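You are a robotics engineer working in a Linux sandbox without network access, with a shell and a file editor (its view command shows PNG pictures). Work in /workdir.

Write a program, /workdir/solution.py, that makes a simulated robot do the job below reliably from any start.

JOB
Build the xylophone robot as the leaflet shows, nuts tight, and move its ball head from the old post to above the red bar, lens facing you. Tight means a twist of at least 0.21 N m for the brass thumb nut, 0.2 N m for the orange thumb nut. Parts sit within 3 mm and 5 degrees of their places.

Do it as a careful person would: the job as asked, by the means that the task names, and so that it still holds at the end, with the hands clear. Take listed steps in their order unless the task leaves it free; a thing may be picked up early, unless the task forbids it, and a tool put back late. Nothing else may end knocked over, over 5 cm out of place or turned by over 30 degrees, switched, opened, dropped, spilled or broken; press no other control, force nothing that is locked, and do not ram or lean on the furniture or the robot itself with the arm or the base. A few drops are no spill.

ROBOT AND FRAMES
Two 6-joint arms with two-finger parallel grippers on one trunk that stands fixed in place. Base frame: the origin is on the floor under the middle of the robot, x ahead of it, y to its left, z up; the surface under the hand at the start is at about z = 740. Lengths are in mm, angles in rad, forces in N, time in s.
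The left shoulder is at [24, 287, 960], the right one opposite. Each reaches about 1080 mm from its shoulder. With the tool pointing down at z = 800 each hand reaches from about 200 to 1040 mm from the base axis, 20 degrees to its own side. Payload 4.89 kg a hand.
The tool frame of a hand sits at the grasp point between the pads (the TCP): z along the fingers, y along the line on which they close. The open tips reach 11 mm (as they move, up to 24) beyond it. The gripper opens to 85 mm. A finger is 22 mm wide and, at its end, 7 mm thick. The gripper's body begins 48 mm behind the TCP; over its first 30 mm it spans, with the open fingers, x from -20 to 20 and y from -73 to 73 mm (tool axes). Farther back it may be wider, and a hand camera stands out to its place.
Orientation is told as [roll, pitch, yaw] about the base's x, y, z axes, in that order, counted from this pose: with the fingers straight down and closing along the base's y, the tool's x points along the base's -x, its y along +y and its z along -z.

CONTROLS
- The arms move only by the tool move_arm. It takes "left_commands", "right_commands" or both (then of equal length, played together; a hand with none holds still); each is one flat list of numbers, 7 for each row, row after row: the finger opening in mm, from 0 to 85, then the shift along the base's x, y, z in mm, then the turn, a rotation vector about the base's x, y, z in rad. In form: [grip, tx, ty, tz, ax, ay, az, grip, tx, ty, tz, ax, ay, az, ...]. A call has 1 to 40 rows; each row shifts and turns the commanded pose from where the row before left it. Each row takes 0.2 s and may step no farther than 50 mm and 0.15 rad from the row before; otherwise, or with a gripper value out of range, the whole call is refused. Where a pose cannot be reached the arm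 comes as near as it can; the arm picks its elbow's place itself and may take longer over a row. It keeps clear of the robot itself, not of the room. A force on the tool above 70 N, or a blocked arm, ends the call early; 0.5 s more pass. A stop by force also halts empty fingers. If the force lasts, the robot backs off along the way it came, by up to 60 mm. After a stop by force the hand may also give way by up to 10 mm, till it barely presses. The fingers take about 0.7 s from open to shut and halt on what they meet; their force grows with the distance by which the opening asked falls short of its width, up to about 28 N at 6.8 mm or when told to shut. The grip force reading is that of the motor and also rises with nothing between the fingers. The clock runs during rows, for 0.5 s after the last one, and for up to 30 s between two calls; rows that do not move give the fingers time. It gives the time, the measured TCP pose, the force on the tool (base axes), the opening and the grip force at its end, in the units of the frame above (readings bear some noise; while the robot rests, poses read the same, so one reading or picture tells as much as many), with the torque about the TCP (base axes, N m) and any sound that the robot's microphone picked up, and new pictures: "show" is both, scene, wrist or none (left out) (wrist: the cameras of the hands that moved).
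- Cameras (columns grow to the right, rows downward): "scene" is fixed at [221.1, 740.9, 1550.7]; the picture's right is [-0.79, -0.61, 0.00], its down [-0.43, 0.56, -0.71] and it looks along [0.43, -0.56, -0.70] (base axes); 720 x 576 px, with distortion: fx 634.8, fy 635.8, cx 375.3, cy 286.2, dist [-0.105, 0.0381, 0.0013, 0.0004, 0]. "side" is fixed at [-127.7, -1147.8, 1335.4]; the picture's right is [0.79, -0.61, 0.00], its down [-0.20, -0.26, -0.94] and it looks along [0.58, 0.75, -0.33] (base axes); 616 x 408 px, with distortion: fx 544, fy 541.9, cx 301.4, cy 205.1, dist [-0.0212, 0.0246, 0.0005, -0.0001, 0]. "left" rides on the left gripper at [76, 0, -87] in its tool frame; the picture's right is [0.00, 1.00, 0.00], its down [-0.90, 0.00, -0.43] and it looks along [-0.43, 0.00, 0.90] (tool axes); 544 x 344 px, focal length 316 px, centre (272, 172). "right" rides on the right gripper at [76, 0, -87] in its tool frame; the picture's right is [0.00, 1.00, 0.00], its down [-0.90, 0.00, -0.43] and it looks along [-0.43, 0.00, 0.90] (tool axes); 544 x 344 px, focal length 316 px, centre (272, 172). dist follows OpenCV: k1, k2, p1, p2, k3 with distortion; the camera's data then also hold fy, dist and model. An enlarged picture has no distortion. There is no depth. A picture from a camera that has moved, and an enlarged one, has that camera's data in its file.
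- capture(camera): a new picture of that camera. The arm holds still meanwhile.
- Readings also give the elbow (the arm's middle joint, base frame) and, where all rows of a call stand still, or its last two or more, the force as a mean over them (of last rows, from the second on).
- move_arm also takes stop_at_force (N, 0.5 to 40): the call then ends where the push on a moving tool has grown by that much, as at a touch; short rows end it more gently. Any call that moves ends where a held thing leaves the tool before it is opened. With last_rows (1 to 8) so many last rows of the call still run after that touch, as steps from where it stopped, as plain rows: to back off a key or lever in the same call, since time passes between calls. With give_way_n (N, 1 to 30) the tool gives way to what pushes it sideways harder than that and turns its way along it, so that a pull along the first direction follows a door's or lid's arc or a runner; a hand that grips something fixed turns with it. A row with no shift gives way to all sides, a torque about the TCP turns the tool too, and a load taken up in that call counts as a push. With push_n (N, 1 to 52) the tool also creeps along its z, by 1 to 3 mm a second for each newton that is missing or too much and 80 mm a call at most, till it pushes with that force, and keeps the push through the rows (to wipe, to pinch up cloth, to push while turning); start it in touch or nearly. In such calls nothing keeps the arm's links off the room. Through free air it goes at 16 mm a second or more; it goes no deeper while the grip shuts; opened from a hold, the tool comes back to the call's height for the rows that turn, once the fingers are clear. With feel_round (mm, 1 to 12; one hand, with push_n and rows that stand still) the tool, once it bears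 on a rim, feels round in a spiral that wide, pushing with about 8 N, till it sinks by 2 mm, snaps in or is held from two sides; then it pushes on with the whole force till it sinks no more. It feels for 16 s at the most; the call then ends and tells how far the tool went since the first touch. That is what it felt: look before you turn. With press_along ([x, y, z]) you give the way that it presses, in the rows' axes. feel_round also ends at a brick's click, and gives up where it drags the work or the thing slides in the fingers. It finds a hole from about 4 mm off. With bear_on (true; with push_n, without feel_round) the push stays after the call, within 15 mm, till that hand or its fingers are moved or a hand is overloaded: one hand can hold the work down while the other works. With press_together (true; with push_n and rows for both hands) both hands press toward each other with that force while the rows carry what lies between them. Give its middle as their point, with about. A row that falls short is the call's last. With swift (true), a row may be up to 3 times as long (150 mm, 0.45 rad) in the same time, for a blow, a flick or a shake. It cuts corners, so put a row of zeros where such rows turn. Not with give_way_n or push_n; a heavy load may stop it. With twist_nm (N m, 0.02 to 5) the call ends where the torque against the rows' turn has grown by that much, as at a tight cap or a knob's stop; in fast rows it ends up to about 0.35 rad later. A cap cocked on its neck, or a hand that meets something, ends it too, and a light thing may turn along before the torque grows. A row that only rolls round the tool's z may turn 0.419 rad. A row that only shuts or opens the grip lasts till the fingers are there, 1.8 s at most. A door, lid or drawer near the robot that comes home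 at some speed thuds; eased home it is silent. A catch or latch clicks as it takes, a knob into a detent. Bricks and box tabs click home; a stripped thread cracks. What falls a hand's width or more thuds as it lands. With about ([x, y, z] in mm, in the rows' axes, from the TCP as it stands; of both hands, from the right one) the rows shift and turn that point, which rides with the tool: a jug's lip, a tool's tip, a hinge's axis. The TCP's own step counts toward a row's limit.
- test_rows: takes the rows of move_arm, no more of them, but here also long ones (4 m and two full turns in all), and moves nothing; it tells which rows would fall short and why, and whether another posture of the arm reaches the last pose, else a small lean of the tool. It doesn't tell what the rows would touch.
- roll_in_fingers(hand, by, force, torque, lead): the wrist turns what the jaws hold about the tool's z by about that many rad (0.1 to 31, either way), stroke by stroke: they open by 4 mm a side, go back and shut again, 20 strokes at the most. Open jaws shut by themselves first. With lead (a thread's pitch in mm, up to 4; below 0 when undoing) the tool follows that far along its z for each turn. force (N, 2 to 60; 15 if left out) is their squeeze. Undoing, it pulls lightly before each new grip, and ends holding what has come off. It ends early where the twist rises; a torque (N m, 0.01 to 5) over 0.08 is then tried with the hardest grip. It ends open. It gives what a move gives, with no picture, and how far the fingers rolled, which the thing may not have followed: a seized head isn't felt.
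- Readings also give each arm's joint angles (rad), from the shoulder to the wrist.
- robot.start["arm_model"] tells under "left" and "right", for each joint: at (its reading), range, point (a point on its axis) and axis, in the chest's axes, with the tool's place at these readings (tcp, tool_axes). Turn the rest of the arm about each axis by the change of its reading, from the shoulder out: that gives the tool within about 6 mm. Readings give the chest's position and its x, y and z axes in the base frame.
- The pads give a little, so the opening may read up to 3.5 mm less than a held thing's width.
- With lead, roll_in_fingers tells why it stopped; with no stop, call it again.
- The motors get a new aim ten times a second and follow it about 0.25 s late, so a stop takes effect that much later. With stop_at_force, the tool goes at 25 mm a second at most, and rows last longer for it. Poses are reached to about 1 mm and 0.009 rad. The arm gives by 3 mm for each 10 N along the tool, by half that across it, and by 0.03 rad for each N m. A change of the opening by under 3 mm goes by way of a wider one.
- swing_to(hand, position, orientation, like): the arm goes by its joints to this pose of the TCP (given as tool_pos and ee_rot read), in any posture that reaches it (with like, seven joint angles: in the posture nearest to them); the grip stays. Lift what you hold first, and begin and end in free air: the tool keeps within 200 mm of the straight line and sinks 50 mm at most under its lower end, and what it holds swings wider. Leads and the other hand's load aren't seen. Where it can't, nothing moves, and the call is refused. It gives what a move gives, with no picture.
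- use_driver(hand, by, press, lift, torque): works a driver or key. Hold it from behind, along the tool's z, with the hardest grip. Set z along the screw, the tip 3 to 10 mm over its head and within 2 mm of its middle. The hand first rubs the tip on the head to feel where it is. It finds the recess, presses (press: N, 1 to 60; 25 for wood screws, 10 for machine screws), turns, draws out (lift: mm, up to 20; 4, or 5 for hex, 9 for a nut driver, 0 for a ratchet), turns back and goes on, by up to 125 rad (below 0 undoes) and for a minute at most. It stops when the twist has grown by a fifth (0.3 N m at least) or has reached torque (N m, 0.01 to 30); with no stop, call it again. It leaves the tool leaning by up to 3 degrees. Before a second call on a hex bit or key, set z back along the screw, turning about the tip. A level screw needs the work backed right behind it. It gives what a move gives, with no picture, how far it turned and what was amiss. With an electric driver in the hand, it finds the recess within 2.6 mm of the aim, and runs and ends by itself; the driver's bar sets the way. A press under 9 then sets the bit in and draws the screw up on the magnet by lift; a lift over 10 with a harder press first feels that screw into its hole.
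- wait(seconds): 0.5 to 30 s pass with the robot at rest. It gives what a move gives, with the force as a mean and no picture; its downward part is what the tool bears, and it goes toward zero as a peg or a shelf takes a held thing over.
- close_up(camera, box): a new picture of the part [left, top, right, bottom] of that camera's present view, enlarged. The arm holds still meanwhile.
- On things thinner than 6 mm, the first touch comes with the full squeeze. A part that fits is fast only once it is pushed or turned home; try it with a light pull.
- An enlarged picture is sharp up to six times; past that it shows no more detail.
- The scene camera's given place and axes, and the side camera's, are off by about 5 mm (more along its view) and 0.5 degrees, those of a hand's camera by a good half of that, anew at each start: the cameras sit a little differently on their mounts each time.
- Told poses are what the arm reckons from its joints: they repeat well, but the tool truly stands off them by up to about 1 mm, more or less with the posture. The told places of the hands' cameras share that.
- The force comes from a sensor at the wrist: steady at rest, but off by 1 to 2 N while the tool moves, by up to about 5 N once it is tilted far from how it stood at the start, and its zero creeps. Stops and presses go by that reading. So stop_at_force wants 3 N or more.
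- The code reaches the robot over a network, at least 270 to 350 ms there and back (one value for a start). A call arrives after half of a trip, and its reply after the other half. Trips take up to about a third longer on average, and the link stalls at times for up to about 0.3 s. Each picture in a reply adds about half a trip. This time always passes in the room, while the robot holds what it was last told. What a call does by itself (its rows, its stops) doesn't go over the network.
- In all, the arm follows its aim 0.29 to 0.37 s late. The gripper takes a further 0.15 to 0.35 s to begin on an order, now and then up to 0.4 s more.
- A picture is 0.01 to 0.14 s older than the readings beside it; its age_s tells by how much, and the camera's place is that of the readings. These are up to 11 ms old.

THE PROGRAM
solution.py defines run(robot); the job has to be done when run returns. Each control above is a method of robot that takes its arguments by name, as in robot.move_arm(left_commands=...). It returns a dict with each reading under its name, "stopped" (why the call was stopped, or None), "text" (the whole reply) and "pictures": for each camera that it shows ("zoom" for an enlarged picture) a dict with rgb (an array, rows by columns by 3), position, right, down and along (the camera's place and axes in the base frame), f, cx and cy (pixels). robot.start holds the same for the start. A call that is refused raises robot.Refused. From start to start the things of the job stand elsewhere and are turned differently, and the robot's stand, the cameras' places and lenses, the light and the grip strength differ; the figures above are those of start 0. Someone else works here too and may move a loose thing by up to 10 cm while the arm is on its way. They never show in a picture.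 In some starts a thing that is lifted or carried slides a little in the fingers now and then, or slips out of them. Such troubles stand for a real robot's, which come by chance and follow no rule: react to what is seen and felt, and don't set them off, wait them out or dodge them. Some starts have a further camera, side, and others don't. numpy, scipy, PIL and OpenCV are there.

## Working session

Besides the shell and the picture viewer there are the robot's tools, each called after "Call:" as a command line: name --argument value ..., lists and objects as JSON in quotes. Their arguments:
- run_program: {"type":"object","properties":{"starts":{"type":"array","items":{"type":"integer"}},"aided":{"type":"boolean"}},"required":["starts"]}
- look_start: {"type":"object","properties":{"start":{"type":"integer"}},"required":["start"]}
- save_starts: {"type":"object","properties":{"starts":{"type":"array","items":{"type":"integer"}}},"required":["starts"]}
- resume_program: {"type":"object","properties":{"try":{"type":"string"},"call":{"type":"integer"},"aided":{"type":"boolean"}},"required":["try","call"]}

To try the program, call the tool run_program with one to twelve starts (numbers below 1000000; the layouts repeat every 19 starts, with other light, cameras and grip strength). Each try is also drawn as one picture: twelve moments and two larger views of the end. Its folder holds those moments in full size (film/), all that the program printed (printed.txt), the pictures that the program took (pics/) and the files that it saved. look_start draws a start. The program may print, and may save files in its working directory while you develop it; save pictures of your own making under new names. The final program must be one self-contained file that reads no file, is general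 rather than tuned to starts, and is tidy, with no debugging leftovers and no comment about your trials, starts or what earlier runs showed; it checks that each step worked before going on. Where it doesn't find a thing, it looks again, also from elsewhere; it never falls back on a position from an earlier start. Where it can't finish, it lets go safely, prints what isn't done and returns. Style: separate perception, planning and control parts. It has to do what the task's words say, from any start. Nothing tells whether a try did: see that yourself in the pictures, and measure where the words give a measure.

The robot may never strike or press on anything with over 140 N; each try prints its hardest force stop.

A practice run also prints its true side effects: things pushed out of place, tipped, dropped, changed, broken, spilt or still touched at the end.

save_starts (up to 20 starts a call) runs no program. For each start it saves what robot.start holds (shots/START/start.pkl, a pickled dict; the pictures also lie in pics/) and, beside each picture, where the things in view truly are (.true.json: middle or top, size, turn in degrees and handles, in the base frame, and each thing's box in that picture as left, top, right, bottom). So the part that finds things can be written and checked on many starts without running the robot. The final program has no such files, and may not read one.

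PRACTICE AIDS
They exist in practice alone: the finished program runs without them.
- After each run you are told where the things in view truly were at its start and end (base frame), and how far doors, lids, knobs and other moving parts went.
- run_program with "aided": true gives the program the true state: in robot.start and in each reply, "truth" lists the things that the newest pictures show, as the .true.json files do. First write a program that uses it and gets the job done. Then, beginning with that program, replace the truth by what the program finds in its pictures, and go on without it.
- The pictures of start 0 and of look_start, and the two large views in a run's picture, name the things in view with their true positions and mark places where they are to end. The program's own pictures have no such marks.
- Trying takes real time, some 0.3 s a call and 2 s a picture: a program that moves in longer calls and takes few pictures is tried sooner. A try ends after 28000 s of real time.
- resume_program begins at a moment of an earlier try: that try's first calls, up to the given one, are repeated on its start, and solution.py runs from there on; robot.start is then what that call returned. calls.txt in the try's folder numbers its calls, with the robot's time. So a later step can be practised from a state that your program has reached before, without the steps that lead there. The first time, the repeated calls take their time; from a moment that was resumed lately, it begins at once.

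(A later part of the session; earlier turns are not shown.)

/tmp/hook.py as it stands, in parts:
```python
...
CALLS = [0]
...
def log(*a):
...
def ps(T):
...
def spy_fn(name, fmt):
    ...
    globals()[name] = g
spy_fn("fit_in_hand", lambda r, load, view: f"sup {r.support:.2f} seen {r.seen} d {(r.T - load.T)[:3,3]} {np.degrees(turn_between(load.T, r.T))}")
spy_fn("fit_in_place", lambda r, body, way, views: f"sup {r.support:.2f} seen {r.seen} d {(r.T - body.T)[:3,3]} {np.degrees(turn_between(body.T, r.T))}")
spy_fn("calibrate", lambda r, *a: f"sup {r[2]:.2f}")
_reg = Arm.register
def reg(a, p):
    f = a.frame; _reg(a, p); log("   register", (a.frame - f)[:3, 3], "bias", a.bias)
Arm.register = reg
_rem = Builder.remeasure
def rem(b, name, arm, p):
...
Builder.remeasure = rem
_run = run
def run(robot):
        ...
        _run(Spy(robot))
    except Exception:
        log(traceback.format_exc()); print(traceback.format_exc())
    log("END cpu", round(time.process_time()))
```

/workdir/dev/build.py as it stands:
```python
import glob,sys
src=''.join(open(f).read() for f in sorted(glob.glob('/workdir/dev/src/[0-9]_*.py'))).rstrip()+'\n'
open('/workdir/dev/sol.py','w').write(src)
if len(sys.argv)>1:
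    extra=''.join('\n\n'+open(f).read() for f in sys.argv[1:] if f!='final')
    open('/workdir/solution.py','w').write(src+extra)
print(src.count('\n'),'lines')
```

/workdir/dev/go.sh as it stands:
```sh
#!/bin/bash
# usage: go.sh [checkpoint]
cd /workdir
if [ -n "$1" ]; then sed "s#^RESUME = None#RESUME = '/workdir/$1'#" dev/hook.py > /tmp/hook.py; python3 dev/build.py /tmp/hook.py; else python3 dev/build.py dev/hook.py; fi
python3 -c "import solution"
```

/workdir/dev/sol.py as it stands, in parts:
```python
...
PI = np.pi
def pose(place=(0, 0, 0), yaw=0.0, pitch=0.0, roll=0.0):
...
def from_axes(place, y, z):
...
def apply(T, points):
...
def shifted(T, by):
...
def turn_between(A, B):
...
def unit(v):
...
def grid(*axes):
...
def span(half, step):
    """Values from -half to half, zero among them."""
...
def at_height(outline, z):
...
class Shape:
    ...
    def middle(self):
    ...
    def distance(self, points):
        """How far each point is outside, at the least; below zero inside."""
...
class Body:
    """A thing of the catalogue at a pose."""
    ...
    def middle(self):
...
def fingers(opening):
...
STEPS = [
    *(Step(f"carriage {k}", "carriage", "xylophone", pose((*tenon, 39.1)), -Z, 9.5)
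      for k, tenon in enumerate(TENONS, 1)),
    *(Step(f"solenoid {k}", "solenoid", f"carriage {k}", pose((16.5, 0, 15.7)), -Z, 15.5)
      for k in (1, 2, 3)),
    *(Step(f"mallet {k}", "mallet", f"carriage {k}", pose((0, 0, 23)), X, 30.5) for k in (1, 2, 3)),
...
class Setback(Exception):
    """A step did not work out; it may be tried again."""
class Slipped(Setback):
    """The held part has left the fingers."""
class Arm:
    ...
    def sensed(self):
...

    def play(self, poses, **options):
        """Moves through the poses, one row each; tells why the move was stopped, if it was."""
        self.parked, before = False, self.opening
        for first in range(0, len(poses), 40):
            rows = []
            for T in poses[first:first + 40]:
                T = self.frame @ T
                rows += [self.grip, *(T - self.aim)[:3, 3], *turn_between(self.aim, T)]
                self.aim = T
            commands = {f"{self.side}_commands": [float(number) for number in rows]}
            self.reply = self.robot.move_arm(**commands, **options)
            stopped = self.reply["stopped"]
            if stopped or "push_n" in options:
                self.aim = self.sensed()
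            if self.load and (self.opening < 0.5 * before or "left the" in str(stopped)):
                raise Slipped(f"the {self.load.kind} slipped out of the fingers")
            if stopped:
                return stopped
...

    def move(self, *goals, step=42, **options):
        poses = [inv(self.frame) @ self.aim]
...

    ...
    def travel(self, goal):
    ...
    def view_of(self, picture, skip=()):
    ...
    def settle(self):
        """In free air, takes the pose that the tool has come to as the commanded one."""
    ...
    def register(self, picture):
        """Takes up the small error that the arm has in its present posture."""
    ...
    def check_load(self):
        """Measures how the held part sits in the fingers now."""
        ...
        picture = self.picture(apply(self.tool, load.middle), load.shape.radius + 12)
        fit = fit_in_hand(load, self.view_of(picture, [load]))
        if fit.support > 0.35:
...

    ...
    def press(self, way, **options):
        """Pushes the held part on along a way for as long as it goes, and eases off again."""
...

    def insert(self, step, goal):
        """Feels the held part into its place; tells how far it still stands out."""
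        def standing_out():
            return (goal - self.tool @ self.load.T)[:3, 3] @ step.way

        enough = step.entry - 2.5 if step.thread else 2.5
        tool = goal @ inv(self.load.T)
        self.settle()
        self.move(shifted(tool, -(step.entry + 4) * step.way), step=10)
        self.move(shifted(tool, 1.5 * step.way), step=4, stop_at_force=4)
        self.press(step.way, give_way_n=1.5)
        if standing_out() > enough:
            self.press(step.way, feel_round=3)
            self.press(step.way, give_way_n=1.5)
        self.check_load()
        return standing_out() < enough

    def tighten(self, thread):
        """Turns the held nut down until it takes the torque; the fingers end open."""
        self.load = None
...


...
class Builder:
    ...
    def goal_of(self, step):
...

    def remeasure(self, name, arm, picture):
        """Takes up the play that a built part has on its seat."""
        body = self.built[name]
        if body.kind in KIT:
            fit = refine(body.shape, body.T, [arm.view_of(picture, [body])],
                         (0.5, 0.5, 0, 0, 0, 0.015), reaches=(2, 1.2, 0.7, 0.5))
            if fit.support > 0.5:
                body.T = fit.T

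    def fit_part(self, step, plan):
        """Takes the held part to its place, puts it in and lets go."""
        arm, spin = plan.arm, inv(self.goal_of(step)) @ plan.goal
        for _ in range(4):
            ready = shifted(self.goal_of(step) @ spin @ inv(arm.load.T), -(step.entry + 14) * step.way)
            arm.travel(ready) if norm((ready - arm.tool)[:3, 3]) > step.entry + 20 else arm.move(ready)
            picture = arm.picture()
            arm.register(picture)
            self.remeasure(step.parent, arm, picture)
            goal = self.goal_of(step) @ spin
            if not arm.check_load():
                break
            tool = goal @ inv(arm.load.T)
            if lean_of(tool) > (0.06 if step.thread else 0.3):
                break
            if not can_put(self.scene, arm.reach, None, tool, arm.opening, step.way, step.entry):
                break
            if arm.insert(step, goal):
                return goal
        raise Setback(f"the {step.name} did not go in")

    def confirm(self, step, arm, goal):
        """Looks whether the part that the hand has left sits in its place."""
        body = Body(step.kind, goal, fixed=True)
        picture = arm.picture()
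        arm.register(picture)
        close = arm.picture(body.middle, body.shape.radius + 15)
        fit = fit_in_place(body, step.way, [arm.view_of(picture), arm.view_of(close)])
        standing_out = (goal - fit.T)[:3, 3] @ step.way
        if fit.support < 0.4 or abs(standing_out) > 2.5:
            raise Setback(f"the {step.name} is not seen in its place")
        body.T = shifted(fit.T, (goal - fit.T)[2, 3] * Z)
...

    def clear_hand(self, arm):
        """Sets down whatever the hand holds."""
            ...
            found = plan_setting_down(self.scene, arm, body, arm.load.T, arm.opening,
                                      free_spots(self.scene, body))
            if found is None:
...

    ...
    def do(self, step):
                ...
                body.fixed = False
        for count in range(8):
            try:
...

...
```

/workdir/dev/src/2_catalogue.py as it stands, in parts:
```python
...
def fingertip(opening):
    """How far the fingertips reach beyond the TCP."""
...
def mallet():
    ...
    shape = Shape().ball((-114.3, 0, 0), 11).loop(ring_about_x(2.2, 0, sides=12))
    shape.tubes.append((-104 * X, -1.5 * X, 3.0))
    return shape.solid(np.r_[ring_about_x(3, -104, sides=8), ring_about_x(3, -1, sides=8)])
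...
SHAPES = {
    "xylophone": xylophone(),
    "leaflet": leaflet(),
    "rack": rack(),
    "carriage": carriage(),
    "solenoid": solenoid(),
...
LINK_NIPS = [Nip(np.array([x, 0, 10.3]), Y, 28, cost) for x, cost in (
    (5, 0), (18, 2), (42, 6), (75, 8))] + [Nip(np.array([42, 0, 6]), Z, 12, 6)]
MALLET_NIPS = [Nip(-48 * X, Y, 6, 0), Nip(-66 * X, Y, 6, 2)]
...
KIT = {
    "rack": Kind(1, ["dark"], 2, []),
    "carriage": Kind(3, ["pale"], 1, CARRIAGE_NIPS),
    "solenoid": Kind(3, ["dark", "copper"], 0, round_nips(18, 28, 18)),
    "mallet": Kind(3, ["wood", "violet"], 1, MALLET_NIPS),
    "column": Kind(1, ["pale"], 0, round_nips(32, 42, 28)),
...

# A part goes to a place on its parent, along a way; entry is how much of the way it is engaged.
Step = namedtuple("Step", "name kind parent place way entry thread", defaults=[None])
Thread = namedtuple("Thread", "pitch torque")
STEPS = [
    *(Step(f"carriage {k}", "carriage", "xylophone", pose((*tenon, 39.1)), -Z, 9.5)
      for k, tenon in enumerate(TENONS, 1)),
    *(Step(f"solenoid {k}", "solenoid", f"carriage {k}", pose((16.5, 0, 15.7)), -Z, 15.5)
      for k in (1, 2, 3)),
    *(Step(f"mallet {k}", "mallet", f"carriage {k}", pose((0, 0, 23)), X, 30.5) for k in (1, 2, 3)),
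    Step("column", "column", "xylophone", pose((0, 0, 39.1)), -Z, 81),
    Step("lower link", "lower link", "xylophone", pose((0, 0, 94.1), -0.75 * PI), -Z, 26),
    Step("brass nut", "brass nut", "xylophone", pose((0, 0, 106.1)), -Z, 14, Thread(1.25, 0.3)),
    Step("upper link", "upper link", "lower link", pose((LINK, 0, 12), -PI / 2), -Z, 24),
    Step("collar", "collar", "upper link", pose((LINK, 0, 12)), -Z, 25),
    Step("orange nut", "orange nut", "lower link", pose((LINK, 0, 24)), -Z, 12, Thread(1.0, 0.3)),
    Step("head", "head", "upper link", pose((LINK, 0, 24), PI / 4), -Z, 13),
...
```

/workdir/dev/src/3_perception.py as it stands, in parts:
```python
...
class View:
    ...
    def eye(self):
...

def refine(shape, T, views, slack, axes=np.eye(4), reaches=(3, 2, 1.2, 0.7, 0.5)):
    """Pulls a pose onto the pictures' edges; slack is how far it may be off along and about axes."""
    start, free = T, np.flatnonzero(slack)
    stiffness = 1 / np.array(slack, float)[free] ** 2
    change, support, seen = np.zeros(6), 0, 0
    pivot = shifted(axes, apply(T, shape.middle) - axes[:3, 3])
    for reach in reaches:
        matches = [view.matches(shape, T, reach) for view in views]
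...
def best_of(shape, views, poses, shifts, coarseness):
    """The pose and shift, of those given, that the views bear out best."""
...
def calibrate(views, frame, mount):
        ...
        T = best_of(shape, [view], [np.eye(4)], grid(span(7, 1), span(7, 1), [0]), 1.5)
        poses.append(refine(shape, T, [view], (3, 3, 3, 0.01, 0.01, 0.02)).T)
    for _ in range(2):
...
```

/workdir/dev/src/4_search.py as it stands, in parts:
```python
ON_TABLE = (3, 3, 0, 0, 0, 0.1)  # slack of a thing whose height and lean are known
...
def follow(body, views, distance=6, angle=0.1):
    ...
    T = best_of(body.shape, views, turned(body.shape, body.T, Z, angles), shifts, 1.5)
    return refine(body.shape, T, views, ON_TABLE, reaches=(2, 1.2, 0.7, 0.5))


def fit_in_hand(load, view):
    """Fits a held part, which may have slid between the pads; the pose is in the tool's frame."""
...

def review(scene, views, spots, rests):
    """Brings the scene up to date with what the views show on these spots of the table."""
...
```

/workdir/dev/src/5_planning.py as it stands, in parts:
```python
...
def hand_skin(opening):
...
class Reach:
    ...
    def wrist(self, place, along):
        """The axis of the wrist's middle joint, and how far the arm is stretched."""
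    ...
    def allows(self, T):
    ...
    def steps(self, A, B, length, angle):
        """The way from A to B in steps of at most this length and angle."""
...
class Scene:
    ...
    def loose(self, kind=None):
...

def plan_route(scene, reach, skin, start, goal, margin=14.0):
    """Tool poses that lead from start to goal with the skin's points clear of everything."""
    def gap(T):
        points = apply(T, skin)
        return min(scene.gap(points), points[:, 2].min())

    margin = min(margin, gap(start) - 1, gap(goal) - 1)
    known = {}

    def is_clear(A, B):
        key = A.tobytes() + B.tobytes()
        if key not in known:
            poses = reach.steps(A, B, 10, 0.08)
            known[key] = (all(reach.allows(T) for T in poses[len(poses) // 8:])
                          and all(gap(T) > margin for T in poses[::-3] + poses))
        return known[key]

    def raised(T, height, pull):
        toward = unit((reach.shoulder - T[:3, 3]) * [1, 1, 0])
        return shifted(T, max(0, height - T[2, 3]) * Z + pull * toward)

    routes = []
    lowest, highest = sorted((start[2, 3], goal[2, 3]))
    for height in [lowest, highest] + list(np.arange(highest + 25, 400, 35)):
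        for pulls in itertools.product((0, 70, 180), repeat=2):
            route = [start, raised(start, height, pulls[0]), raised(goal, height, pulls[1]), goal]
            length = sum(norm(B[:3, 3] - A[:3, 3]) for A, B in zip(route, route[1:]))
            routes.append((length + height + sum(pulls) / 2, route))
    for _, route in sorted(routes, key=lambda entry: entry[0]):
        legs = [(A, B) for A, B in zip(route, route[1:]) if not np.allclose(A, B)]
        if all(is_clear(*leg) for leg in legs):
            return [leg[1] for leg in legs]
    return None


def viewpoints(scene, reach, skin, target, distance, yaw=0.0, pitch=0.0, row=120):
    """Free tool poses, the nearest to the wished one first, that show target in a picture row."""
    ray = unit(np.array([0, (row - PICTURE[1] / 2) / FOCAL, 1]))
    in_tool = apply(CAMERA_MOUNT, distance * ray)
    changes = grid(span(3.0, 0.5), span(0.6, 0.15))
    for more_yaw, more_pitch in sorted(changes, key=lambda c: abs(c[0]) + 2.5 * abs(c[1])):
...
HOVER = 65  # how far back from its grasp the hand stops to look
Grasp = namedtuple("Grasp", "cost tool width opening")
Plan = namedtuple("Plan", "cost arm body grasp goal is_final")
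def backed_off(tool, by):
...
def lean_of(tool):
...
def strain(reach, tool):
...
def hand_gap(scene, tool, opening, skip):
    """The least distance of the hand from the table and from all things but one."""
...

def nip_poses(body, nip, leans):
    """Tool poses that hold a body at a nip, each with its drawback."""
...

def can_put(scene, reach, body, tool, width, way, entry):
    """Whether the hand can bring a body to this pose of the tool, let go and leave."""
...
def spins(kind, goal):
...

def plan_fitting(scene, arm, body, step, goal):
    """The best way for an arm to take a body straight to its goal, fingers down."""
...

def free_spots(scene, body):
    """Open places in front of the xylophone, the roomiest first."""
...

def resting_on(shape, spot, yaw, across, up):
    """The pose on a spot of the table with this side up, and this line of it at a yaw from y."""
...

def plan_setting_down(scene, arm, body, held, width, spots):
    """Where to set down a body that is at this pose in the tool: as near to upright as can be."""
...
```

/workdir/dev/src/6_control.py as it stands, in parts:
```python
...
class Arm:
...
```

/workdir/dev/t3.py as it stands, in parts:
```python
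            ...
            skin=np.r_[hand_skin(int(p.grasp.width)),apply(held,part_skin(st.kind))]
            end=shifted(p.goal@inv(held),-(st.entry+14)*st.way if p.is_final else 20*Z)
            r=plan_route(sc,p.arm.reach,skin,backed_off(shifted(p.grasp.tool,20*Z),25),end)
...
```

```bash
cd /workdir; python3 - <<'EOF'
def sub(p,old,new,count=1):
    s=open(p).read(); assert old in s,(p,old); open(p,'w').write(s.replace(old,new,count))
def between(p,a,b,new):
    s=open(p).read(); i=s.index(a); j=s.index(b,i) if b else len(s); open(p,'w').write(s[:i]+new+s[j:])
C='dev/src/2_catalogue.py'; P='dev/src/3_perception.py'; S='dev/src/4_search.py'; L='dev/src/5_planning.py'; K='dev/src/6_control.py'; J='dev/src/7_job.py'
sub(C,"-1.5 * X, 3.0))","-1.5 * X, 2.88))")
sub(P,'''def refine(shape, T, views, slack, axes=np.eye(4), reaches=(3, 2, 1.2, 0.7, 0.5)):
    """Pulls a pose onto the pictures' edges; slack is how far it may be off along and about axes."""
''','''def refine(shape, T, views, slack, pivot=None, reaches=(2, 1.2, 0.7, 0.5)):
    """Pulls a pose onto the pictures' edges.

    slack tells how far it may be off along and about the axes of pivot, by default its middle.
    """
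''')
sub(P,"    pivot = shifted(axes, apply(T, shape.middle) - axes[:3, 3])\n","    pivot = pose(apply(T, shape.middle)) if pivot is None else pivot\n")
sub(P,"(3, 3, 3, 0.01, 0.01, 0.02)).T)","(3, 3, 3, 0.01, 0.01, 0.02), None, (3, 2, 1, 0.5)).T)")
sub(S,"views, ON_TABLE, reaches=(2, 1.2, 0.7, 0.5))","views, ON_TABLE)")
between(S,"def fit_in_hand","def review",'''def fit_in_hand(load, view, opening):
    """Fits a held part, which may have slid between the pads; the pose is in the tool's frame."""
    shape, T = load.shape, view.tool @ load.T
    pads = view.tool @ pose((0, 0, fingertip(opening) - 7))
    between_pads = apply(pads, grid(span(10, 2), [0], np.arange(-29, 7.0)))
    poses = [pads @ pose(pitch=a) @ inv(pads) @ T for a in span(0.45, 1.5 / shape.radius)]
    shifts = grid(span(12, 1.5), [0], span(15, 1.5)) @ pads[:3, :3].T
    slack = (1.5, 0.5, 1.5, 0.008, 0.04, 0.008)
    fit, moved = (refine(shape, guess, [view], slack, pads)
                  for guess in (T, best_of(shape, [view], poses, shifts, 1.5)))
    if (moved.support > fit.support + 0.08
            and shape.distance(apply(inv(moved.T), between_pads)).min() < 0):
        fit = moved
    return fit._replace(T=inv(view.tool) @ fit.T)


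def fit_in_place(kind, goal, way, views):
    """Fits a part that is on its seat, but may sag there or stand out against its way in."""
    shape, is_round = SHAPES[kind], not KIT[kind].repeats
    sags = np.arange(0, 0.1, 0.015) if kind.endswith("link") else [0]
    shifts = np.arange(-2.0, 20)[:, None] * -(goal[:3, :3] @ way)
    T = best_of(shape, views, [goal @ pose(pitch=sag) for sag in sags], shifts, 1)
    turns = (0, 0, 0) if is_round else (0.005, 0.005 + max(sags) / 5, 0.03)
    return refine(shape, T, views, (*(0.5 + abs(way)), *turns), T)


''')
between(L,"def plan_route","def viewpoints",'''def plan_route(scene, reach, skin, start, goal, margin=14.0):
    """Tool poses that lead from start to goal with the skin's points clear of everything.

    Longer ways go high enough to pass over loose parts that are not where they were seen.
    """
    def gap(T):
        points = apply(T, skin)
        return min(scene.gap(points), points[:, 2].min())

    margin = min(margin, gap(start) - 1, gap(goal) - 1)
    known = {}

    def is_clear(A, B):
        key = A.tobytes() + B.tobytes()
        if key not in known:
            poses = reach.steps(A, B, 10, 0.08)
            known[key] = (all(reach.allows(T) for T in poses[len(poses) // 8:])
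                          and all(gap(T) > margin for T in poses[::-3] + poses))
        return known[key]

    def exits(T, height):
        """Ways from a pose up to a height, each with its drawback."""
        rise = max(0, height - T[2, 3])
        toward = unit((reach.shoulder - T[:3, 3]) * [1, 1, 0])
        ways = [(pull / 2, [shifted(T, rise * Z + pull * toward)]) for pull in (0, 70, 180)]
        if rise > 40:
            half = backed_off(T, rise / 2)
            ways += [(20 + pull / 2, [half, shifted(half, rise / 2 * Z + pull * toward)])
                     for pull in (0, 90)]
        return ways

    lowest, highest = sorted((start[2, 3], goal[2, 3]))
    if norm((goal - start)[:2, 3]) > 30:
        lowest = max(lowest, 68 - min((skin @ T[2, :3]).min() for T in (start, goal)))
        highest = max(lowest, highest)
    routes = []
    for height in [lowest, highest] + list(np.arange(highest + 25, 400, 35)):
        for (cost, up), (more, down) in itertools.product(exits(start, height), exits(goal, height)):
            route = [start, *up, *down[::-1], goal]
            length = sum(norm(B[:3, 3] - A[:3, 3]) for A, B in zip(route, route[1:]))
            routes.append((length + height + cost + more, route))
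    for _, route in sorted(routes, key=lambda entry: entry[0]):
        legs = [(A, B) for A, B in zip(route, route[1:]) if not np.allclose(A, B)]
        if all(is_clear(*leg) for leg in legs):
            return [leg[1] for leg in legs]
    return None


''')
between(L,"def nip_poses","def can_put",'''def nip_poses(body, nip, leans, offsets):
    """Tool poses that hold a body at a nip, each with its drawback."""
    across, point = body.T[:3, :3] @ nip.axis, apply(body.T, nip.point)
    if abs(across[2]) > 0.3:
        return
    for y, lean, dip, offset in itertools.product((across, -across), leans, (7, 4), offsets):
        cos, sin = np.cos(lean), np.sin(lean)
        aside = (11 - dip / (cos + abs(sin))) * np.clip(lean / 0.5, -1, 1) + offset
        if abs(aside) < 8.5:
            behind_tip = (dip - 11 * abs(sin) + aside * sin) / cos
            in_tool = np.array([-aside, 0, fingertip(nip.width) - max(behind_tip, 2)])
            upright = from_axes(point, y, unit(y * y[2] - Z))
            cost = nip.cost + 4 * abs(lean) + (7 - dip) + abs(offset) / 2
            yield upright @ pose(pitch=lean) @ pose(-in_tool), cost


def plan_grasps(scene, arm, body, leans=(0,), offsets=(0,)):
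    """The grasps of a body that an arm can reach and come down to, the best first."""
    grasps, reach, now = [], arm.reach, arm.tool
    for nip in KIT[body.kind].nips:
        for tool, cost in nip_poses(body, nip, leans, offsets):
            if not (reach.allows(tool) and reach.allows(backed_off(tool, HOVER))):
                continue
            cost += strain(reach, tool) + 0.4 * norm(turn_between(now, tool))
            for play in (14, 7):
                opening = int(min(85, nip.width + play))
                gap = hand_gap(scene, tool, opening, body)
                if gap > 1.5:
                    gap = min(gap, *(hand_gap(scene, backed_off(tool, by), opening, body)
                                     for by in (15, 35, HOVER)))
                own = apply(inv(body.T) @ tool, hand_skin(opening))
                if gap > 1.5 and body.shape.distance(own).min() > 1.5:
                    tightness = max(0, 9 - gap) ** 2 / 12 + (14 - play) / 5
                    grasps.append(Grasp(cost + tightness, tool, nip.width, opening))
                if gap > 9:
                    break
    return sorted(grasps, key=lambda grasp: grasp.cost)


''')
between(L,"def plan_fitting","def free_spots",'''def plan_fitting(scene, arm, body, step, goal, *freedom):
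    """The best way for an arm to take an upright body straight to its goal."""
    options, reach, way = [], arm.reach, goal[:3, :3] @ step.way
    for grasp in plan_grasps(scene, arm, body, *freedom)[:60] if body.T[2, 2] > 0.95 else []:
        for spun in spins(body.kind, goal):
            tool = spun @ inv(body.T) @ grasp.tool
            if lean_of(tool) < step.lean - 0.02 and reach.allows(tool):
                cost = grasp.cost + strain(reach, tool) + 1 + tool[0, 0]
                options.append((Plan(cost, arm, body, grasp, spun, True), tool))
    for plan, tool in sorted(options, key=lambda option: option[0].cost):
        if can_put(scene, reach, body, tool, plan.grasp.width, way, step.entry):
            return plan
    return None


''')
between(L,"def free_spots","def resting_on",'''def free_spots(scene, reach, body):
    """Open places in front of the xylophone that an arm reaches with ease, the roomiest first."""
    spots = at_height(grid(np.arange(-390, -230, 30.0), np.arange(-330, 480, 30.0)), 0)
    spots = spots[[330 < reach.wrist(spot + 30 * Z, -Z)[1] < 720 for spot in spots]]
    room = np.array([scene.gap(spot[None] + 5 * Z, [body], 110) for spot in spots])
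    detour = norm(spots - body.middle, axis=1) + norm(spots - (0, 60, 0), axis=1)
    return spots[np.argsort(detour / 30 - room)][:4]


''')
between(L,"def plan_setting_down",None,'''def plan_setting_down(scene, arm, body, held, width, spots, liked):
    """Where to set down a body that is at this pose in the tool, turned as like liked as can be."""
    across, reach, options = held[1, :3], arm.reach, []
    sides = [(Z, 0)] + [(up, 15) for up in (X, -X, Y, -Y)] + [(-Z, 30)]
    if not KIT[body.kind].repeats:
        sides = [(Z, 0), (np.cross(across, Z), 15), (np.cross(Z, across), 15), (-Z, 30)]
    for up, cost in sides:
        if abs(up @ across) > 0.2 or norm(up) < 0.9:
            continue
        level = unit(across - up * (up @ across))
        for k, spot in enumerate(spots):
            for yaw in span(PI, PI / 4)[1:]:
                goal = resting_on(body.shape, spot, yaw, level, unit(up))
                tool = goal @ inv(held)
                if lean_of(tool) < 1.1 and reach.allows(tool):
                    turn = 0.5 * KIT[body.kind].repeats * norm(turn_between(liked, goal))
                    options.append((cost + k + turn + strain(reach, tool) + 2 * lean_of(tool), goal))
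    for cost, goal in sorted(options, key=lambda option: option[0]):
        if can_put(scene, reach, body, goal @ inv(held), width, -Z, 0):
            return cost, goal
    return None


def plan_regrasp(scene, arm, body, goal):
    """The best way for an arm to take a body to an open place, and to right it if it lies."""
    plans, spots = [], free_spots(scene, arm.reach, body)
    upright = body.T[2, 2] > 0.9
    freedom = (span(0.6, 0.15), span(5, 5)) if upright else (span(1.05, 0.15),)
    for grasp in plan_grasps(scene, arm, body, *freedom)[:8 if upright else 120]:
        if plans and grasp.cost > min(plan.cost for plan in plans):
            break
        held = inv(grasp.tool) @ body.T
        found = plan_setting_down(scene, arm, body, held, grasp.width, spots, goal)
        if found:
            no_gain = 40 * (found[1][2, 2] < min(0.9, body.T[2, 2] + 0.5))
            cost = 4 + grasp.cost + found[0] + no_gain
            plans.append(Plan(cost, arm, body, grasp, found[1], False))
    return min(plans, key=lambda plan: plan.cost, default=None)


def plan_step(scene, arms, step, goal):
    """Which of the loose parts to take for a step, with which arm, how, and where to."""
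    def rank(plan):
        nearness = norm(plan.body.middle - plan.arm.tool[:3, 3]) / 60
        return plan.cost + min(nearness, 4) + 40 * max(0, 0.55 - plan.body.sureness)

    def is_poor(plans):
        return not any(plan and plan.grasp.cost < 7 for plan in plans)

    pairs = list(itertools.product(arms, scene.loose(step.kind)))
    plans = [plan_fitting(scene, *pair, step, goal) for pair in pairs]
    if is_poor(plans) and not step.thread:
        plans += [plan_fitting(scene, *pair, step, goal, span(0.3, 0.15), span(5, 5))
                  for pair in pairs]
    if is_poor(plans):
        plans += [plan_regrasp(scene, *pair, goal) for pair in pairs]
    return min(filter(None, plans), key=rank, default=None)


''')
between(C,"# A part goes to a place on its parent","STEPS = [",'''Thread = namedtuple("Thread", "pitch torque")


class Step(namedtuple("Step", "name kind parent place way entry thread", defaults=[None])):
    """A part goes to a place on its parent, along a way; for the last entry mm it is engaged."""

    @property
    def lean(self):
        """How far the hand may lean as it puts the part in."""
        return 0.06 if self.thread else 0.45


''')
sub(C,'''(5, 0), (18, 2), (42, 6), (75, 8))]''','''(5, 0), (18, 2), (42, 7), (75, 12))]''')
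EOF
python3 dev/build.py; sed -i 's/-(st.entry+14)\*st.way/-(st.entry+14)*p.goal[:3,:3]@st.way/' dev/t3.py; (OMP_NUM_THREADS=1 python3 dev/t3.py 0 1 2 3 4 5 6 7 8 9 > /tmp/a.txt & OMP_NUM_THREADS=1 python3 dev/t3.py 10 11 12 13 14 15 16 17 18 > /tmp/b.txt; wait); cat /tmp/a.txt /tmp/b.txt
```

```text
1651 lines
0 18s 
1 18s lower link:r c8 w28 lean0.3
2 11s 
3 19s 
4 28s brass nut:r c5 w29 lean0.3 REGRASP
5 25s 
6 14s 
7 25s 
8 18s 
9 16s 
10 17s 
11 19s 
12 12s 
13 13s 
14 43s carriage 3:l c9 w61 lean0.1 | brass nut:r c5 w29 lean0.1 REGRASP
15 12s 
16 31s upper link:r c10 w28 lean0.0
17 41s carriage 3:l c11 w61 lean0.3 | solenoid 3:l c8 w18 lean0.0
18 12s 
```

```bash
cd /workdir; cat > dev/ed.py <<'EOF'
def sub(p,old,new,count=1):
    s=open(p).read(); assert old in s,(p,old); open(p,'w').write(s.replace(old,new,count))
def between(p,a,b,new):
    s=open(p).read(); i=s.index(a); j=s.index(b,i) if b else len(s); open(p,'w').write(s[:i]+new+s[j:])
G,C,P,S,L,K,J=['/workdir/dev/src/'+n+'.py' for n in '1_geometry 2_catalogue 3_perception 4_search 5_planning 6_control 7_job'.split()]
EOF
python3 - <<'EOF'
import sys; sys.path.insert(0,'dev')
from ed import *
between(K,"    def play(self","    def move(self",'''    def play(self, poses, **options):
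        """Moves through the poses, one row each; tells why the move was stopped, if it was."""
        self.parked, before = False, self.opening
        for first in range(0, len(poses), 40):
            path = [self.aim] + [self.frame @ T for T in poses[first:first + 40]]
            rows = [float(number) for A, B in zip(path, path[1:])
                    for number in (self.grip, *(B - A)[:3, 3], *turn_between(A, B))]
            self.reply = self.robot.move_arm(**{f"{self.side}_commands": rows}, **options)
            stopped = self.reply["stopped"]
            self.aim = self.sensed() if stopped or "push_n" in options else path[-1]
            if self.load and (self.opening < 0.5 * before or "left the" in str(stopped)):
                raise Slipped(f"the {self.load.kind} slipped out of the fingers")
            if stopped:
                return stopped
        return None

''')
sub(K,"fit_in_hand(load, self.view_of(picture, [load]))","fit_in_hand(load, self.view_of(picture, [load]), self.opening)")
between(K,"    def insert(self","    def tighten",'''    def insert(self, step, goal):
        """Feels the held part into its place; tells whether it went in."""
        def standing_out():
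            return (goal - self.tool @ self.load.T)[:3, 3] @ way

        enough = step.entry - 2.5 if step.thread else 2.5
        tool, way = goal @ inv(self.load.T), goal[:3, :3] @ step.way
        self.settle()
        self.move(shifted(tool, -(step.entry + 4) * way), step=10)
        self.move(shifted(tool, 2 * way), step=4, stop_at_force=4)
        if standing_out() > 0.5:
            self.press(way, give_way_n=1.5)
        if standing_out() > enough:
            self.press(way, feel_round=3)
            self.press(way, give_way_n=1.5)
        self.check_load()
        return standing_out() < enough

''')
between(J,"    def remeasure","    def clear_hand",'''    def remeasure(self, name, arm, picture):
        """Takes up the play that a built part has on its seat."""
        for step in STEPS:
            if step.name == name:
                body, goal = self.built[name], self.goal_of(step)
                fit = fit_in_place(step.kind, goal, step.way, [arm.view_of(picture, [body])])
                if fit.support > 0.6 and norm((fit.T - goal)[:3, 3]) < 2.5:
                    body.T = shifted(fit.T, (goal - fit.T)[2, 3] * Z)

    def fit_part(self, step, plan):
        """Takes the held part to its place and puts it in."""
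        arm, spin = plan.arm, inv(self.goal_of(step)) @ plan.goal
        for _ in range(4):
            ready = self.goal_of(step) @ spin @ pose(-(step.entry + 14) * step.way) @ inv(arm.load.T)
            if norm((ready - arm.tool)[:3, 3]) > step.entry + 20:
                arm.travel(ready)
            else:
                arm.move(ready)
            picture = arm.picture()
            arm.register(picture)
            self.remeasure(step.parent, arm, picture)
            goal = self.goal_of(step) @ spin
            if not arm.check_load():
                break
            tool, way = goal @ inv(arm.load.T), goal[:3, :3] @ step.way
            if lean_of(tool) > step.lean:
                break
            if not can_put(self.scene, arm.reach, None, tool, arm.opening, way, step.entry):
                break
            if arm.insert(step, goal):
                return goal
        raise Setback(f"the {step.name} did not go in")

    def confirm(self, step, arm, goal):
        """Looks whether the part that the hand has left sits in its place."""
        body = Body(step.kind, goal, fixed=True)
        picture = arm.picture()
        arm.register(picture)
        close = arm.picture(body.middle, body.shape.radius + 15)
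        fit = fit_in_place(step.kind, goal, step.way, [arm.view_of(picture), arm.view_of(close)])
        if fit.support < 0.4 or norm((fit.T - goal)[:3, 3]) > 2.5:
            raise Setback(f"the {step.name} is not seen in its place")
        body.T = shifted(fit.T, (goal - fit.T)[2, 3] * Z)
        self.scene.bodies.append(body)
        self.built[step.name] = body

''')
sub(J,"free_spots(self.scene, body))","free_spots(self.scene, arm.reach, body), body.T)")
sub(J,"for count in range(8):","for count in range(3):")
H='/workdir/dev/hook.py'
between(H,'spy_fn("fit_in_hand"','spy_fn("calibrate"','''def pack(v):
    names = {id(s): k for k, s in SHAPES.items()}; names.update({id(fingers(w)): w for w in range(86)})
    return dict(pic=dict(rgb=cv2.imencode(".png", v.rgb)[1], f=v.focal, cx=v.centre[0] + .5, cy=v.centre[1] + .5, position=v.told[:3, 3], right=v.told[:3, 0], down=v.told[:3, 1], along=v.told[:3, 2]),
                camera=v.camera, tool=v.tool, blockers=[(names[id(s)], T) for s, T in v.blockers])
def dump(tag, **k):
    pickle.dump(k, open(f"d_{CALLS[0]:04d}_{tag}.pkl", "wb"))
def f_hand(r, load, view, opening):
    dump("hand", kind=load.kind, T=load.T, views=[pack(view)], opening=opening)
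    return f"{load.kind} sup {r.support:.2f} seen {r.seen} d {(r.T - load.T)[:3,3]} {np.degrees(turn_between(load.T, r.T))}"
def f_place(r, kind, goal, way, views):
    dump("place", kind=kind, T=goal, way=way, views=[pack(v) for v in views])
    return f"{kind} sup {r.support:.2f} seen {r.seen} d {ps(inv(goal) @ r.T)}"
spy_fn("fit_in_hand", f_hand); spy_fn("fit_in_place", f_place)
_review = review
def review(scene, views, spots, rests):
    before = {id(b): (b.kind, b.middle) for b in scene.loose()}
    dump("review", bodies=[dict(vars(b)) for b in scene.bodies], views=[pack(v) for v in views], spots=spots if len(spots) < 9000 else None)
    _review(scene, views, spots, rests)
    now = {id(b): b for b in scene.loose()}
    ch = [f"-{k}{np.round(m)}" for i, (k, m) in before.items() if i not in now] + [f"+{b.kind}{np.round(b.middle)}{b.sureness:.2f}" for i, b in now.items() if i not in before]
    if ch and before: log("   review", *ch)
''')
between(H,"_rem = Builder.remeasure","_run = run","")
sub(H,'''    except Exception:
''','''    except Exception:
        robot.capture(camera="scene")
''')
sub(H,'''log("   register", (a.frame - f)[:3, 3], "bias", a.bias)''','''log("   register", (a.frame - f)[:3, 3]) if norm(a.frame - f) > .6 else 0''')
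EOF
dev/go.sh
```

```text
1650 lines
```

Call:
run_program --starts '[1,2,3,4,5,6]'

```text
start 1: the program ran to its end; ended at 813 s after 342 calls; force stops 0; side effects: none; picture: runs/016_start1/film.png
truly, at the start (base frame, mm): neck column middle [631.0, -362.0, 767.0], turned 71.0 degrees; lower neck link middle [967.0, -272.0, 758.0], turned -139.0 degrees; upper neck link middle [684.0, -516.0, 758.0], turned -156.0 degrees; head collar middle [773.0, -291.0, 746.0], turned 120.0 degrees; ball head middle [790.0, -171.0, 832.0], turned 180.0 degrees; striker carriage middle [977.0, 382.0, 755.0], turned 110.0 degrees; striker solenoid middle [543.0, 194.0, 760.0], turned 18.0 degrees; striker mallet middle [656.0, 297.0, 757.0], turned -99.0 degrees; striker carriage middle [868.0, 373.0, 755.0], turned -172.0 degrees; striker solenoid middle [498.0, 305.0, 760.0], turned 140.0 degrees; striker mallet middle [665.0, 358.0, 757.0], turned -99.0 degrees; striker carriage middle [835.0, 491.0, 755.0], turned 102.0 degrees; striker solenoid middle [793.0, 239.0, 760.0], turned 131.0 degrees; striker mallet middle [674.0, 420.0, 757.0], turned -99.0 degrees; brass thumb nut middle [710.0, -262.0, 747.0], turned -131.0 degrees; orange thumb nut middle [632.0, -309.0, 747.0], turned -69.0 degrees
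truly, at the end (base frame, mm): neck column middle [786.0, -67.0, 807.0], turned 84.0 degrees; lower neck link middle [756.0, -96.0, 853.0], turned -136.0 degrees; upper neck link middle [694.0, -93.0, 860.0], turned 134.0 degrees; head collar middle [665.0, -62.0, 849.0], turned 176.0 degrees; ball head middle [790.0, -171.0, 832.0], turned 180.0 degrees; striker carriage middle [789.0, 165.0, 795.0], turned -90.0 degrees; striker solenoid middle [806.0, 165.0, 815.0], turned 29.0 degrees; striker mallet middle [726.0, 34.0, 801.0], turned -91.0 degrees; striker carriage middle [789.0, 33.0, 795.0], turned -90.0 degrees; striker solenoid middle [806.0, 100.0, 815.0], turned 135.0 degrees; striker mallet middle [726.0, 99.0, 801.0], turned -90.0 degrees; striker carriage middle [789.0, 99.0, 795.0], turned -90.0 degrees; striker solenoid middle [805.0, 33.0, 815.0], turned 154.0 degrees; striker mallet middle [726.0, 165.0, 801.0], turned -90.0 degrees; brass thumb nut middle [786.0, -66.0, 854.0], turned -172.0 degrees; orange thumb nut middle [632.0, -309.0, 747.0], turned -69.0 degrees
the collar is not seen in its place
no collar was found that the hands can take
no collar was found that the hands can take
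giving up on the collar
not done: collar, orange nut, head

start 2: the program ran to its end; ended at 1045 s after 373 calls; force stops 0; side effects: none; picture: runs/016_start2/film.png
truly, at the start (base frame, mm): neck column middle [519.0, -222.0, 767.0], turned 153.0 degrees; lower neck link middle [482.0, 127.0, 758.0], turned 116.0 degrees; upper neck link middle [728.0, -388.0, 758.0], turned -159.0 degrees; head collar middle [925.0, -315.0, 746.0], turned 100.0 degrees; ball head middle [740.0, -71.0, 832.0], turned 180.0 degrees; striker carriage middle [867.0, 565.0, 755.0], turned 21.0 degrees; striker solenoid middle [681.0, 488.0, 760.0], turned -55.0 degrees; striker mallet middle [549.0, 373.0, 757.0], turned -109.0 degrees; striker carriage middle [744.0, 534.0, 755.0], turned -99.0 degrees; striker solenoid middle [803.0, 103.0, 760.0], turned 82.0 degrees; striker mallet middle [569.0, 432.0, 757.0], turned -109.0 degrees; striker carriage middle [452.0, 489.0, 755.0], turned 85.0 degrees; striker solenoid middle [779.0, 410.0, 760.0], turned 50.0 degrees; striker mallet middle [589.0, 490.0, 757.0], turned -109.0 degrees; brass thumb nut middle [751.0, -163.0, 747.0], turned 48.0 degrees; orange thumb nut middle [475.0, 0.0, 747.0], turned -177.0 degrees
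truly, at the end (base frame, mm): neck column middle [736.0, 34.0, 807.0], turned 167.0 degrees; lower neck link middle [706.0, 4.0, 853.0], turned -135.0 degrees; upper neck link middle [646.0, 5.0, 865.0], turned 134.0 degrees; head collar middle [617.0, 35.0, 865.0], turned 129.0 degrees; ball head middle [740.0, -71.0, 832.0], turned 180.0 degrees; striker carriage middle [739.0, 265.0, 795.0], turned -90.0 degrees; striker solenoid middle [755.0, 264.0, 815.0], turned -64.0 degrees; striker mallet middle [676.0, 134.0, 801.0], turned -91.0 degrees; striker carriage middle [739.0, 133.0, 795.0], turned -90.0 degrees; striker solenoid middle [755.0, 199.0, 815.0], turned 104.0 degrees; striker mallet middle [676.0, 199.0, 801.0], turned -90.0 degrees; striker carriage middle [739.0, 199.0, 795.0], turned -90.0 degrees; striker solenoid middle [756.0, 134.0, 815.0], turned 33.0 degrees; striker mallet middle [676.0, 265.0, 801.0], turned -90.0 degrees; brass thumb nut middle [736.0, 34.0, 854.0], turned 65.0 degrees; orange thumb nut middle [676.0, -26.0, 866.0], turned 148.0 degrees
the orange nut is not seen in its place
no orange nut was found that the hands can take
no orange nut was found that the hands can take
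giving up on the orange nut
not done: orange nut, head

start 3: the program ran to its end; ended at 313 s after 132 calls; force stops 0; side effects: none; picture: runs/016_start3/film.png
truly, at the start (base frame, mm): neck column middle [943.0, -437.0, 767.0], turned 147.0 degrees; lower neck link middle [399.0, -143.0, 758.0], turned -57.0 degrees; upper neck link middle [669.0, -522.0, 758.0], turned -83.0 degrees; head collar middle [815.0, -183.0, 746.0], turned 88.0 degrees; ball head middle [740.0, -221.0, 832.0], turned 180.0 degrees; striker carriage middle [601.0, 410.0, 755.0], turned 136.0 degrees; striker solenoid middle [812.0, -46.0, 760.0], turned -76.0 degrees; striker mallet middle [576.0, 191.0, 757.0], turned -99.0 degrees; striker carriage middle [686.0, 436.0, 755.0], turned -160.0 degrees; striker solenoid middle [839.0, 401.0, 760.0], turned 141.0 degrees; striker mallet middle [586.0, 252.0, 757.0], turned -99.0 degrees; striker carriage middle [872.0, 265.0, 755.0], turned 129.0 degrees; striker solenoid middle [724.0, 263.0, 760.0], turned -105.0 degrees; striker mallet middle [597.0, 313.0, 757.0], turned -99.0 degrees; brass thumb nut middle [578.0, -530.0, 747.0], turned 37.0 degrees; orange thumb nut middle [846.0, -336.0, 747.0], turned -77.0 degrees
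truly, at the end (base frame, mm): neck column middle [943.0, -437.0, 767.0], turned 147.0 degrees; lower neck link middle [399.0, -143.0, 758.0], turned -57.0 degrees; upper neck link middle [669.0, -522.0, 758.0], turned -83.0 degrees; head collar middle [815.0, -183.0, 746.0], turned 88.0 degrees; ball head middle [740.0, -221.0, 832.0], turned 180.0 degrees; striker carriage middle [601.0, 410.0, 755.0], turned 136.0 degrees; striker solenoid middle [812.0, -46.0, 760.0], turned -76.0 degrees; striker mallet middle [576.0, 191.0, 757.0], turned -99.0 degrees; striker carriage middle [738.0, -17.0, 795.0], turned -90.0 degrees; striker solenoid middle [839.0, 401.0, 760.0], turned 141.0 degrees; striker mallet middle [586.0, 252.0, 757.0], turned -99.0 degrees; striker carriage middle [872.0, 265.0, 755.0], turned 129.0 degrees; striker solenoid middle [724.0, 263.0, 760.0], turned -105.0 degrees; striker mallet middle [597.0, 313.0, 757.0], turned -99.0 degrees; brass thumb nut middle [578.0, -530.0, 747.0], turned 37.0 degrees; orange thumb nut middle [846.0, -336.0, 747.0], turned -77.0 degrees
no carriage was found that the hands can take
no carriage was found that the hands can take
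no carriage was found that the hands can take
giving up on the carriage 2
not done: carriage 2, carriage 3, solenoid 1, solenoid 2, solenoid 3, mallet 1, mallet 2, mallet 3, column, lower link, brass nut, upper link, collar, orange nut, head

start 4: the program ran to its end; ended at 144 s after 60 calls; force stops 0; side effects: none; picture: runs/016_start4/film.png
truly, at the start (base frame, mm): neck column middle [784.0, -261.0, 767.0], turned 136.0 degrees; lower neck link middle [728.0, -381.0, 758.0], turned 0.0 degrees; upper neck link middle [759.0, -324.0, 758.0], turned -175.0 degrees; head collar middle [902.0, -396.0, 746.0], turned -12.0 degrees; ball head middle [790.0, -171.0, 832.0], turned 180.0 degrees; striker carriage middle [846.0, 224.0, 755.0], turned -174.0 degrees; striker solenoid middle [838.0, 153.0, 760.0], turned 87.0 degrees; striker mallet middle [580.0, 235.0, 757.0], turned -78.0 degrees; striker carriage middle [855.0, 347.0, 755.0], turned -88.0 degrees; striker solenoid middle [591.0, 433.0, 760.0], turned -129.0 degrees; striker mallet middle [568.0, 296.0, 757.0], turned -78.0 degrees; striker carriage middle [753.0, 385.0, 755.0], turned -174.0 degrees; striker solenoid middle [701.0, 434.0, 760.0], turned 40.0 degrees; striker mallet middle [555.0, 357.0, 757.0], turned -78.0 degrees; brass thumb nut middle [1001.0, -371.0, 747.0], turned 163.0 degrees; orange thumb nut middle [497.0, -245.0, 747.0], turned 77.0 degrees
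truly, at the end (base frame, mm): neck column middle [784.0, -261.0, 767.0], turned 136.0 degrees; lower neck link middle [728.0, -381.0, 758.0], turned 0.0 degrees; upper neck link middle [759.0, -324.0, 758.0], turned -175.0 degrees; head collar middle [902.0, -396.0, 746.0], turned -12.0 degrees; ball head middle [790.0, -171.0, 832.0], turned 180.0 degrees; striker carriage middle [846.0, 224.0, 755.0], turned -174.0 degrees; striker solenoid middle [838.0, 153.0, 760.0], turned 87.0 degrees; striker mallet middle [580.0, 235.0, 757.0], turned -78.0 degrees; striker carriage middle [840.0, 347.0, 755.0], turned -95.0 degrees; striker solenoid middle [591.0, 433.0, 760.0], turned -129.0 degrees; striker mallet middle [568.0, 296.0, 757.0], turned -78.0 degrees; striker carriage middle [753.0, 385.0, 755.0], turned -174.0 degrees; striker solenoid middle [701.0, 434.0, 760.0], turned 40.0 degrees; striker mallet middle [555.0, 357.0, 757.0], turned -78.0 degrees; brass thumb nut middle [1001.0, -371.0, 747.0], turned 163.0 degrees; orange thumb nut middle [497.0, -245.0, 747.0], turned 77.0 degrees
the carriage slipped out of the fingers
the carriage slipped out of the fingers
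not done: carriage 1, carriage 2, carriage 3, solenoid 1, solenoid 2, solenoid 3, mallet 1, mallet 2, mallet 3, column, lower link, brass nut, upper link, collar, orange nut, head

start 5: the program ran to its end; ended at 796 s after 326 calls; force stops 1, the hardest at 71 N; side effects: none; picture: runs/016_start5/film.png
truly, at the start (base frame, mm): neck column middle [844.0, 43.0, 767.0], turned -79.0 degrees; lower neck link middle [767.0, -231.0, 758.0], turned -38.0 degrees; upper neck link middle [780.0, -375.0, 758.0], turned -132.0 degrees; head collar middle [674.0, -321.0, 746.0], turned -109.0 degrees; ball head middle [790.0, -121.0, 832.0], turned 180.0 degrees; striker carriage middle [921.0, 318.0, 755.0], turned 85.0 degrees; striker solenoid middle [506.0, 58.0, 760.0], turned -30.0 degrees; striker mallet middle [611.0, 301.0, 757.0], turned -97.0 degrees; striker carriage middle [909.0, 408.0, 755.0], turned -96.0 degrees; striker solenoid middle [590.0, 223.0, 760.0], turned -14.0 degrees; striker mallet middle [619.0, 363.0, 757.0], turned -97.0 degrees; striker carriage middle [756.0, 533.0, 755.0], turned -21.0 degrees; striker solenoid middle [763.0, 288.0, 760.0], turned -151.0 degrees; striker mallet middle [626.0, 424.0, 757.0], turned -97.0 degrees; brass thumb nut middle [855.0, -158.0, 747.0], turned 106.0 degrees; orange thumb nut middle [621.0, -354.0, 747.0], turned 164.0 degrees
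truly, at the end (base frame, mm): neck column middle [786.0, -16.0, 807.0], turned -88.0 degrees; lower neck link middle [760.0, -50.0, 853.0], turned -128.0 degrees; upper neck link middle [699.0, -56.0, 862.0], turned 142.0 degrees; head collar middle [674.0, -321.0, 746.0], turned -109.0 degrees; ball head middle [790.0, -121.0, 832.0], turned 180.0 degrees; striker carriage middle [789.0, 215.0, 795.0], turned -90.0 degrees; striker solenoid middle [805.0, 215.0, 815.0], turned -28.0 degrees; striker mallet middle [726.0, 84.0, 801.0], turned -91.0 degrees; striker carriage middle [789.0, 83.0, 795.0], turned -90.0 degrees; striker solenoid middle [805.0, 149.0, 815.0], turned -6.0 degrees; striker mallet middle [726.0, 215.0, 801.0], turned -91.0 degrees; striker carriage middle [789.0, 148.0, 795.0], turned -90.0 degrees; striker solenoid middle [805.0, 83.0, 815.0], turned -80.0 degrees; striker mallet middle [726.0, 148.0, 801.0], turned -90.0 degrees; brass thumb nut middle [786.0, -16.0, 854.0], turned -27.0 degrees; orange thumb nut middle [621.0, -354.0, 747.0], turned 164.0 degrees
the upper link did not go in
the arm was stopped on its way (stopped in row 4 (right hand): the force on the tool passed its limit at 71 N (the readings are from after the stop); the commanded pose is now the measured one)
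the upper link slipped out of the fingers
the upper link slipped out of the fingers
not done: upper link, collar, orange nut, head

start 6: the program ran to its end; ended at 499 s after 252 calls; force stops 0; side effects: none; picture: runs/016_start6/film.png
truly, at the start (base frame, mm): neck column middle [841.0, 46.0, 767.0], turned 29.0 degrees; lower neck link middle [867.0, -192.0, 758.0], turned -175.0 degrees; upper neck link middle [549.0, -254.0, 758.0], turned 99.0 degrees; head collar middle [946.0, -381.0, 746.0], turned -169.0 degrees; ball head middle [790.0, -71.0, 832.0], turned 180.0 degrees; striker carriage middle [466.0, 207.0, 755.0], turned -70.0 degrees; striker solenoid middle [556.0, 274.0, 760.0], turned 23.0 degrees; striker mallet middle [656.0, 343.0, 757.0], turned -92.0 degrees; striker carriage middle [764.0, 388.0, 755.0], turned -9.0 degrees; striker solenoid middle [947.0, 447.0, 760.0], turned 167.0 degrees; striker mallet middle [658.0, 405.0, 757.0], turned -92.0 degrees; striker carriage middle [471.0, 410.0, 755.0], turned 95.0 degrees; striker solenoid middle [460.0, 334.0, 760.0], turned -151.0 degrees; striker mallet middle [661.0, 467.0, 757.0], turned -92.0 degrees; brass thumb nut middle [666.0, -157.0, 747.0], turned 167.0 degrees; orange thumb nut middle [731.0, -365.0, 747.0], turned -112.0 degrees
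truly, at the end (base frame, mm): neck column middle [786.0, 33.0, 807.0], turned 6.0 degrees; lower neck link middle [823.0, -201.0, 758.0], turned -158.0 degrees; upper neck link middle [549.0, -254.0, 758.0], turned 99.0 degrees; head collar middle [946.0, -381.0, 746.0], turned -169.0 degrees; ball head middle [790.0, -71.0, 832.0], turned 180.0 degrees; striker carriage middle [789.0, 133.0, 795.0], turned -90.0 degrees; striker solenoid middle [805.0, 199.0, 815.0], turned 26.0 degrees; striker mallet middle [726.0, 134.0, 801.0], turned -91.0 degrees; striker carriage middle [789.0, 199.0, 795.0], turned -90.0 degrees; striker solenoid middle [805.0, 265.0, 815.0], turned 161.0 degrees; striker mallet middle [726.0, 265.0, 801.0], turned -90.0 degrees; striker carriage middle [789.0, 265.0, 795.0], turned -90.0 degrees; striker solenoid middle [805.0, 133.0, 815.0], turned -179.0 degrees; striker mallet middle [726.0, 200.0, 801.0], turned -91.0 degrees; brass thumb nut middle [666.0, -157.0, 747.0], turned 167.0 degrees; orange thumb nut middle [731.0, -365.0, 747.0], turned -112.0 degrees
the lower link slipped out of the fingers
the lower link slipped out of the fingers
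not done: lower link, brass nut, upper link, collar, orange nut, head
```

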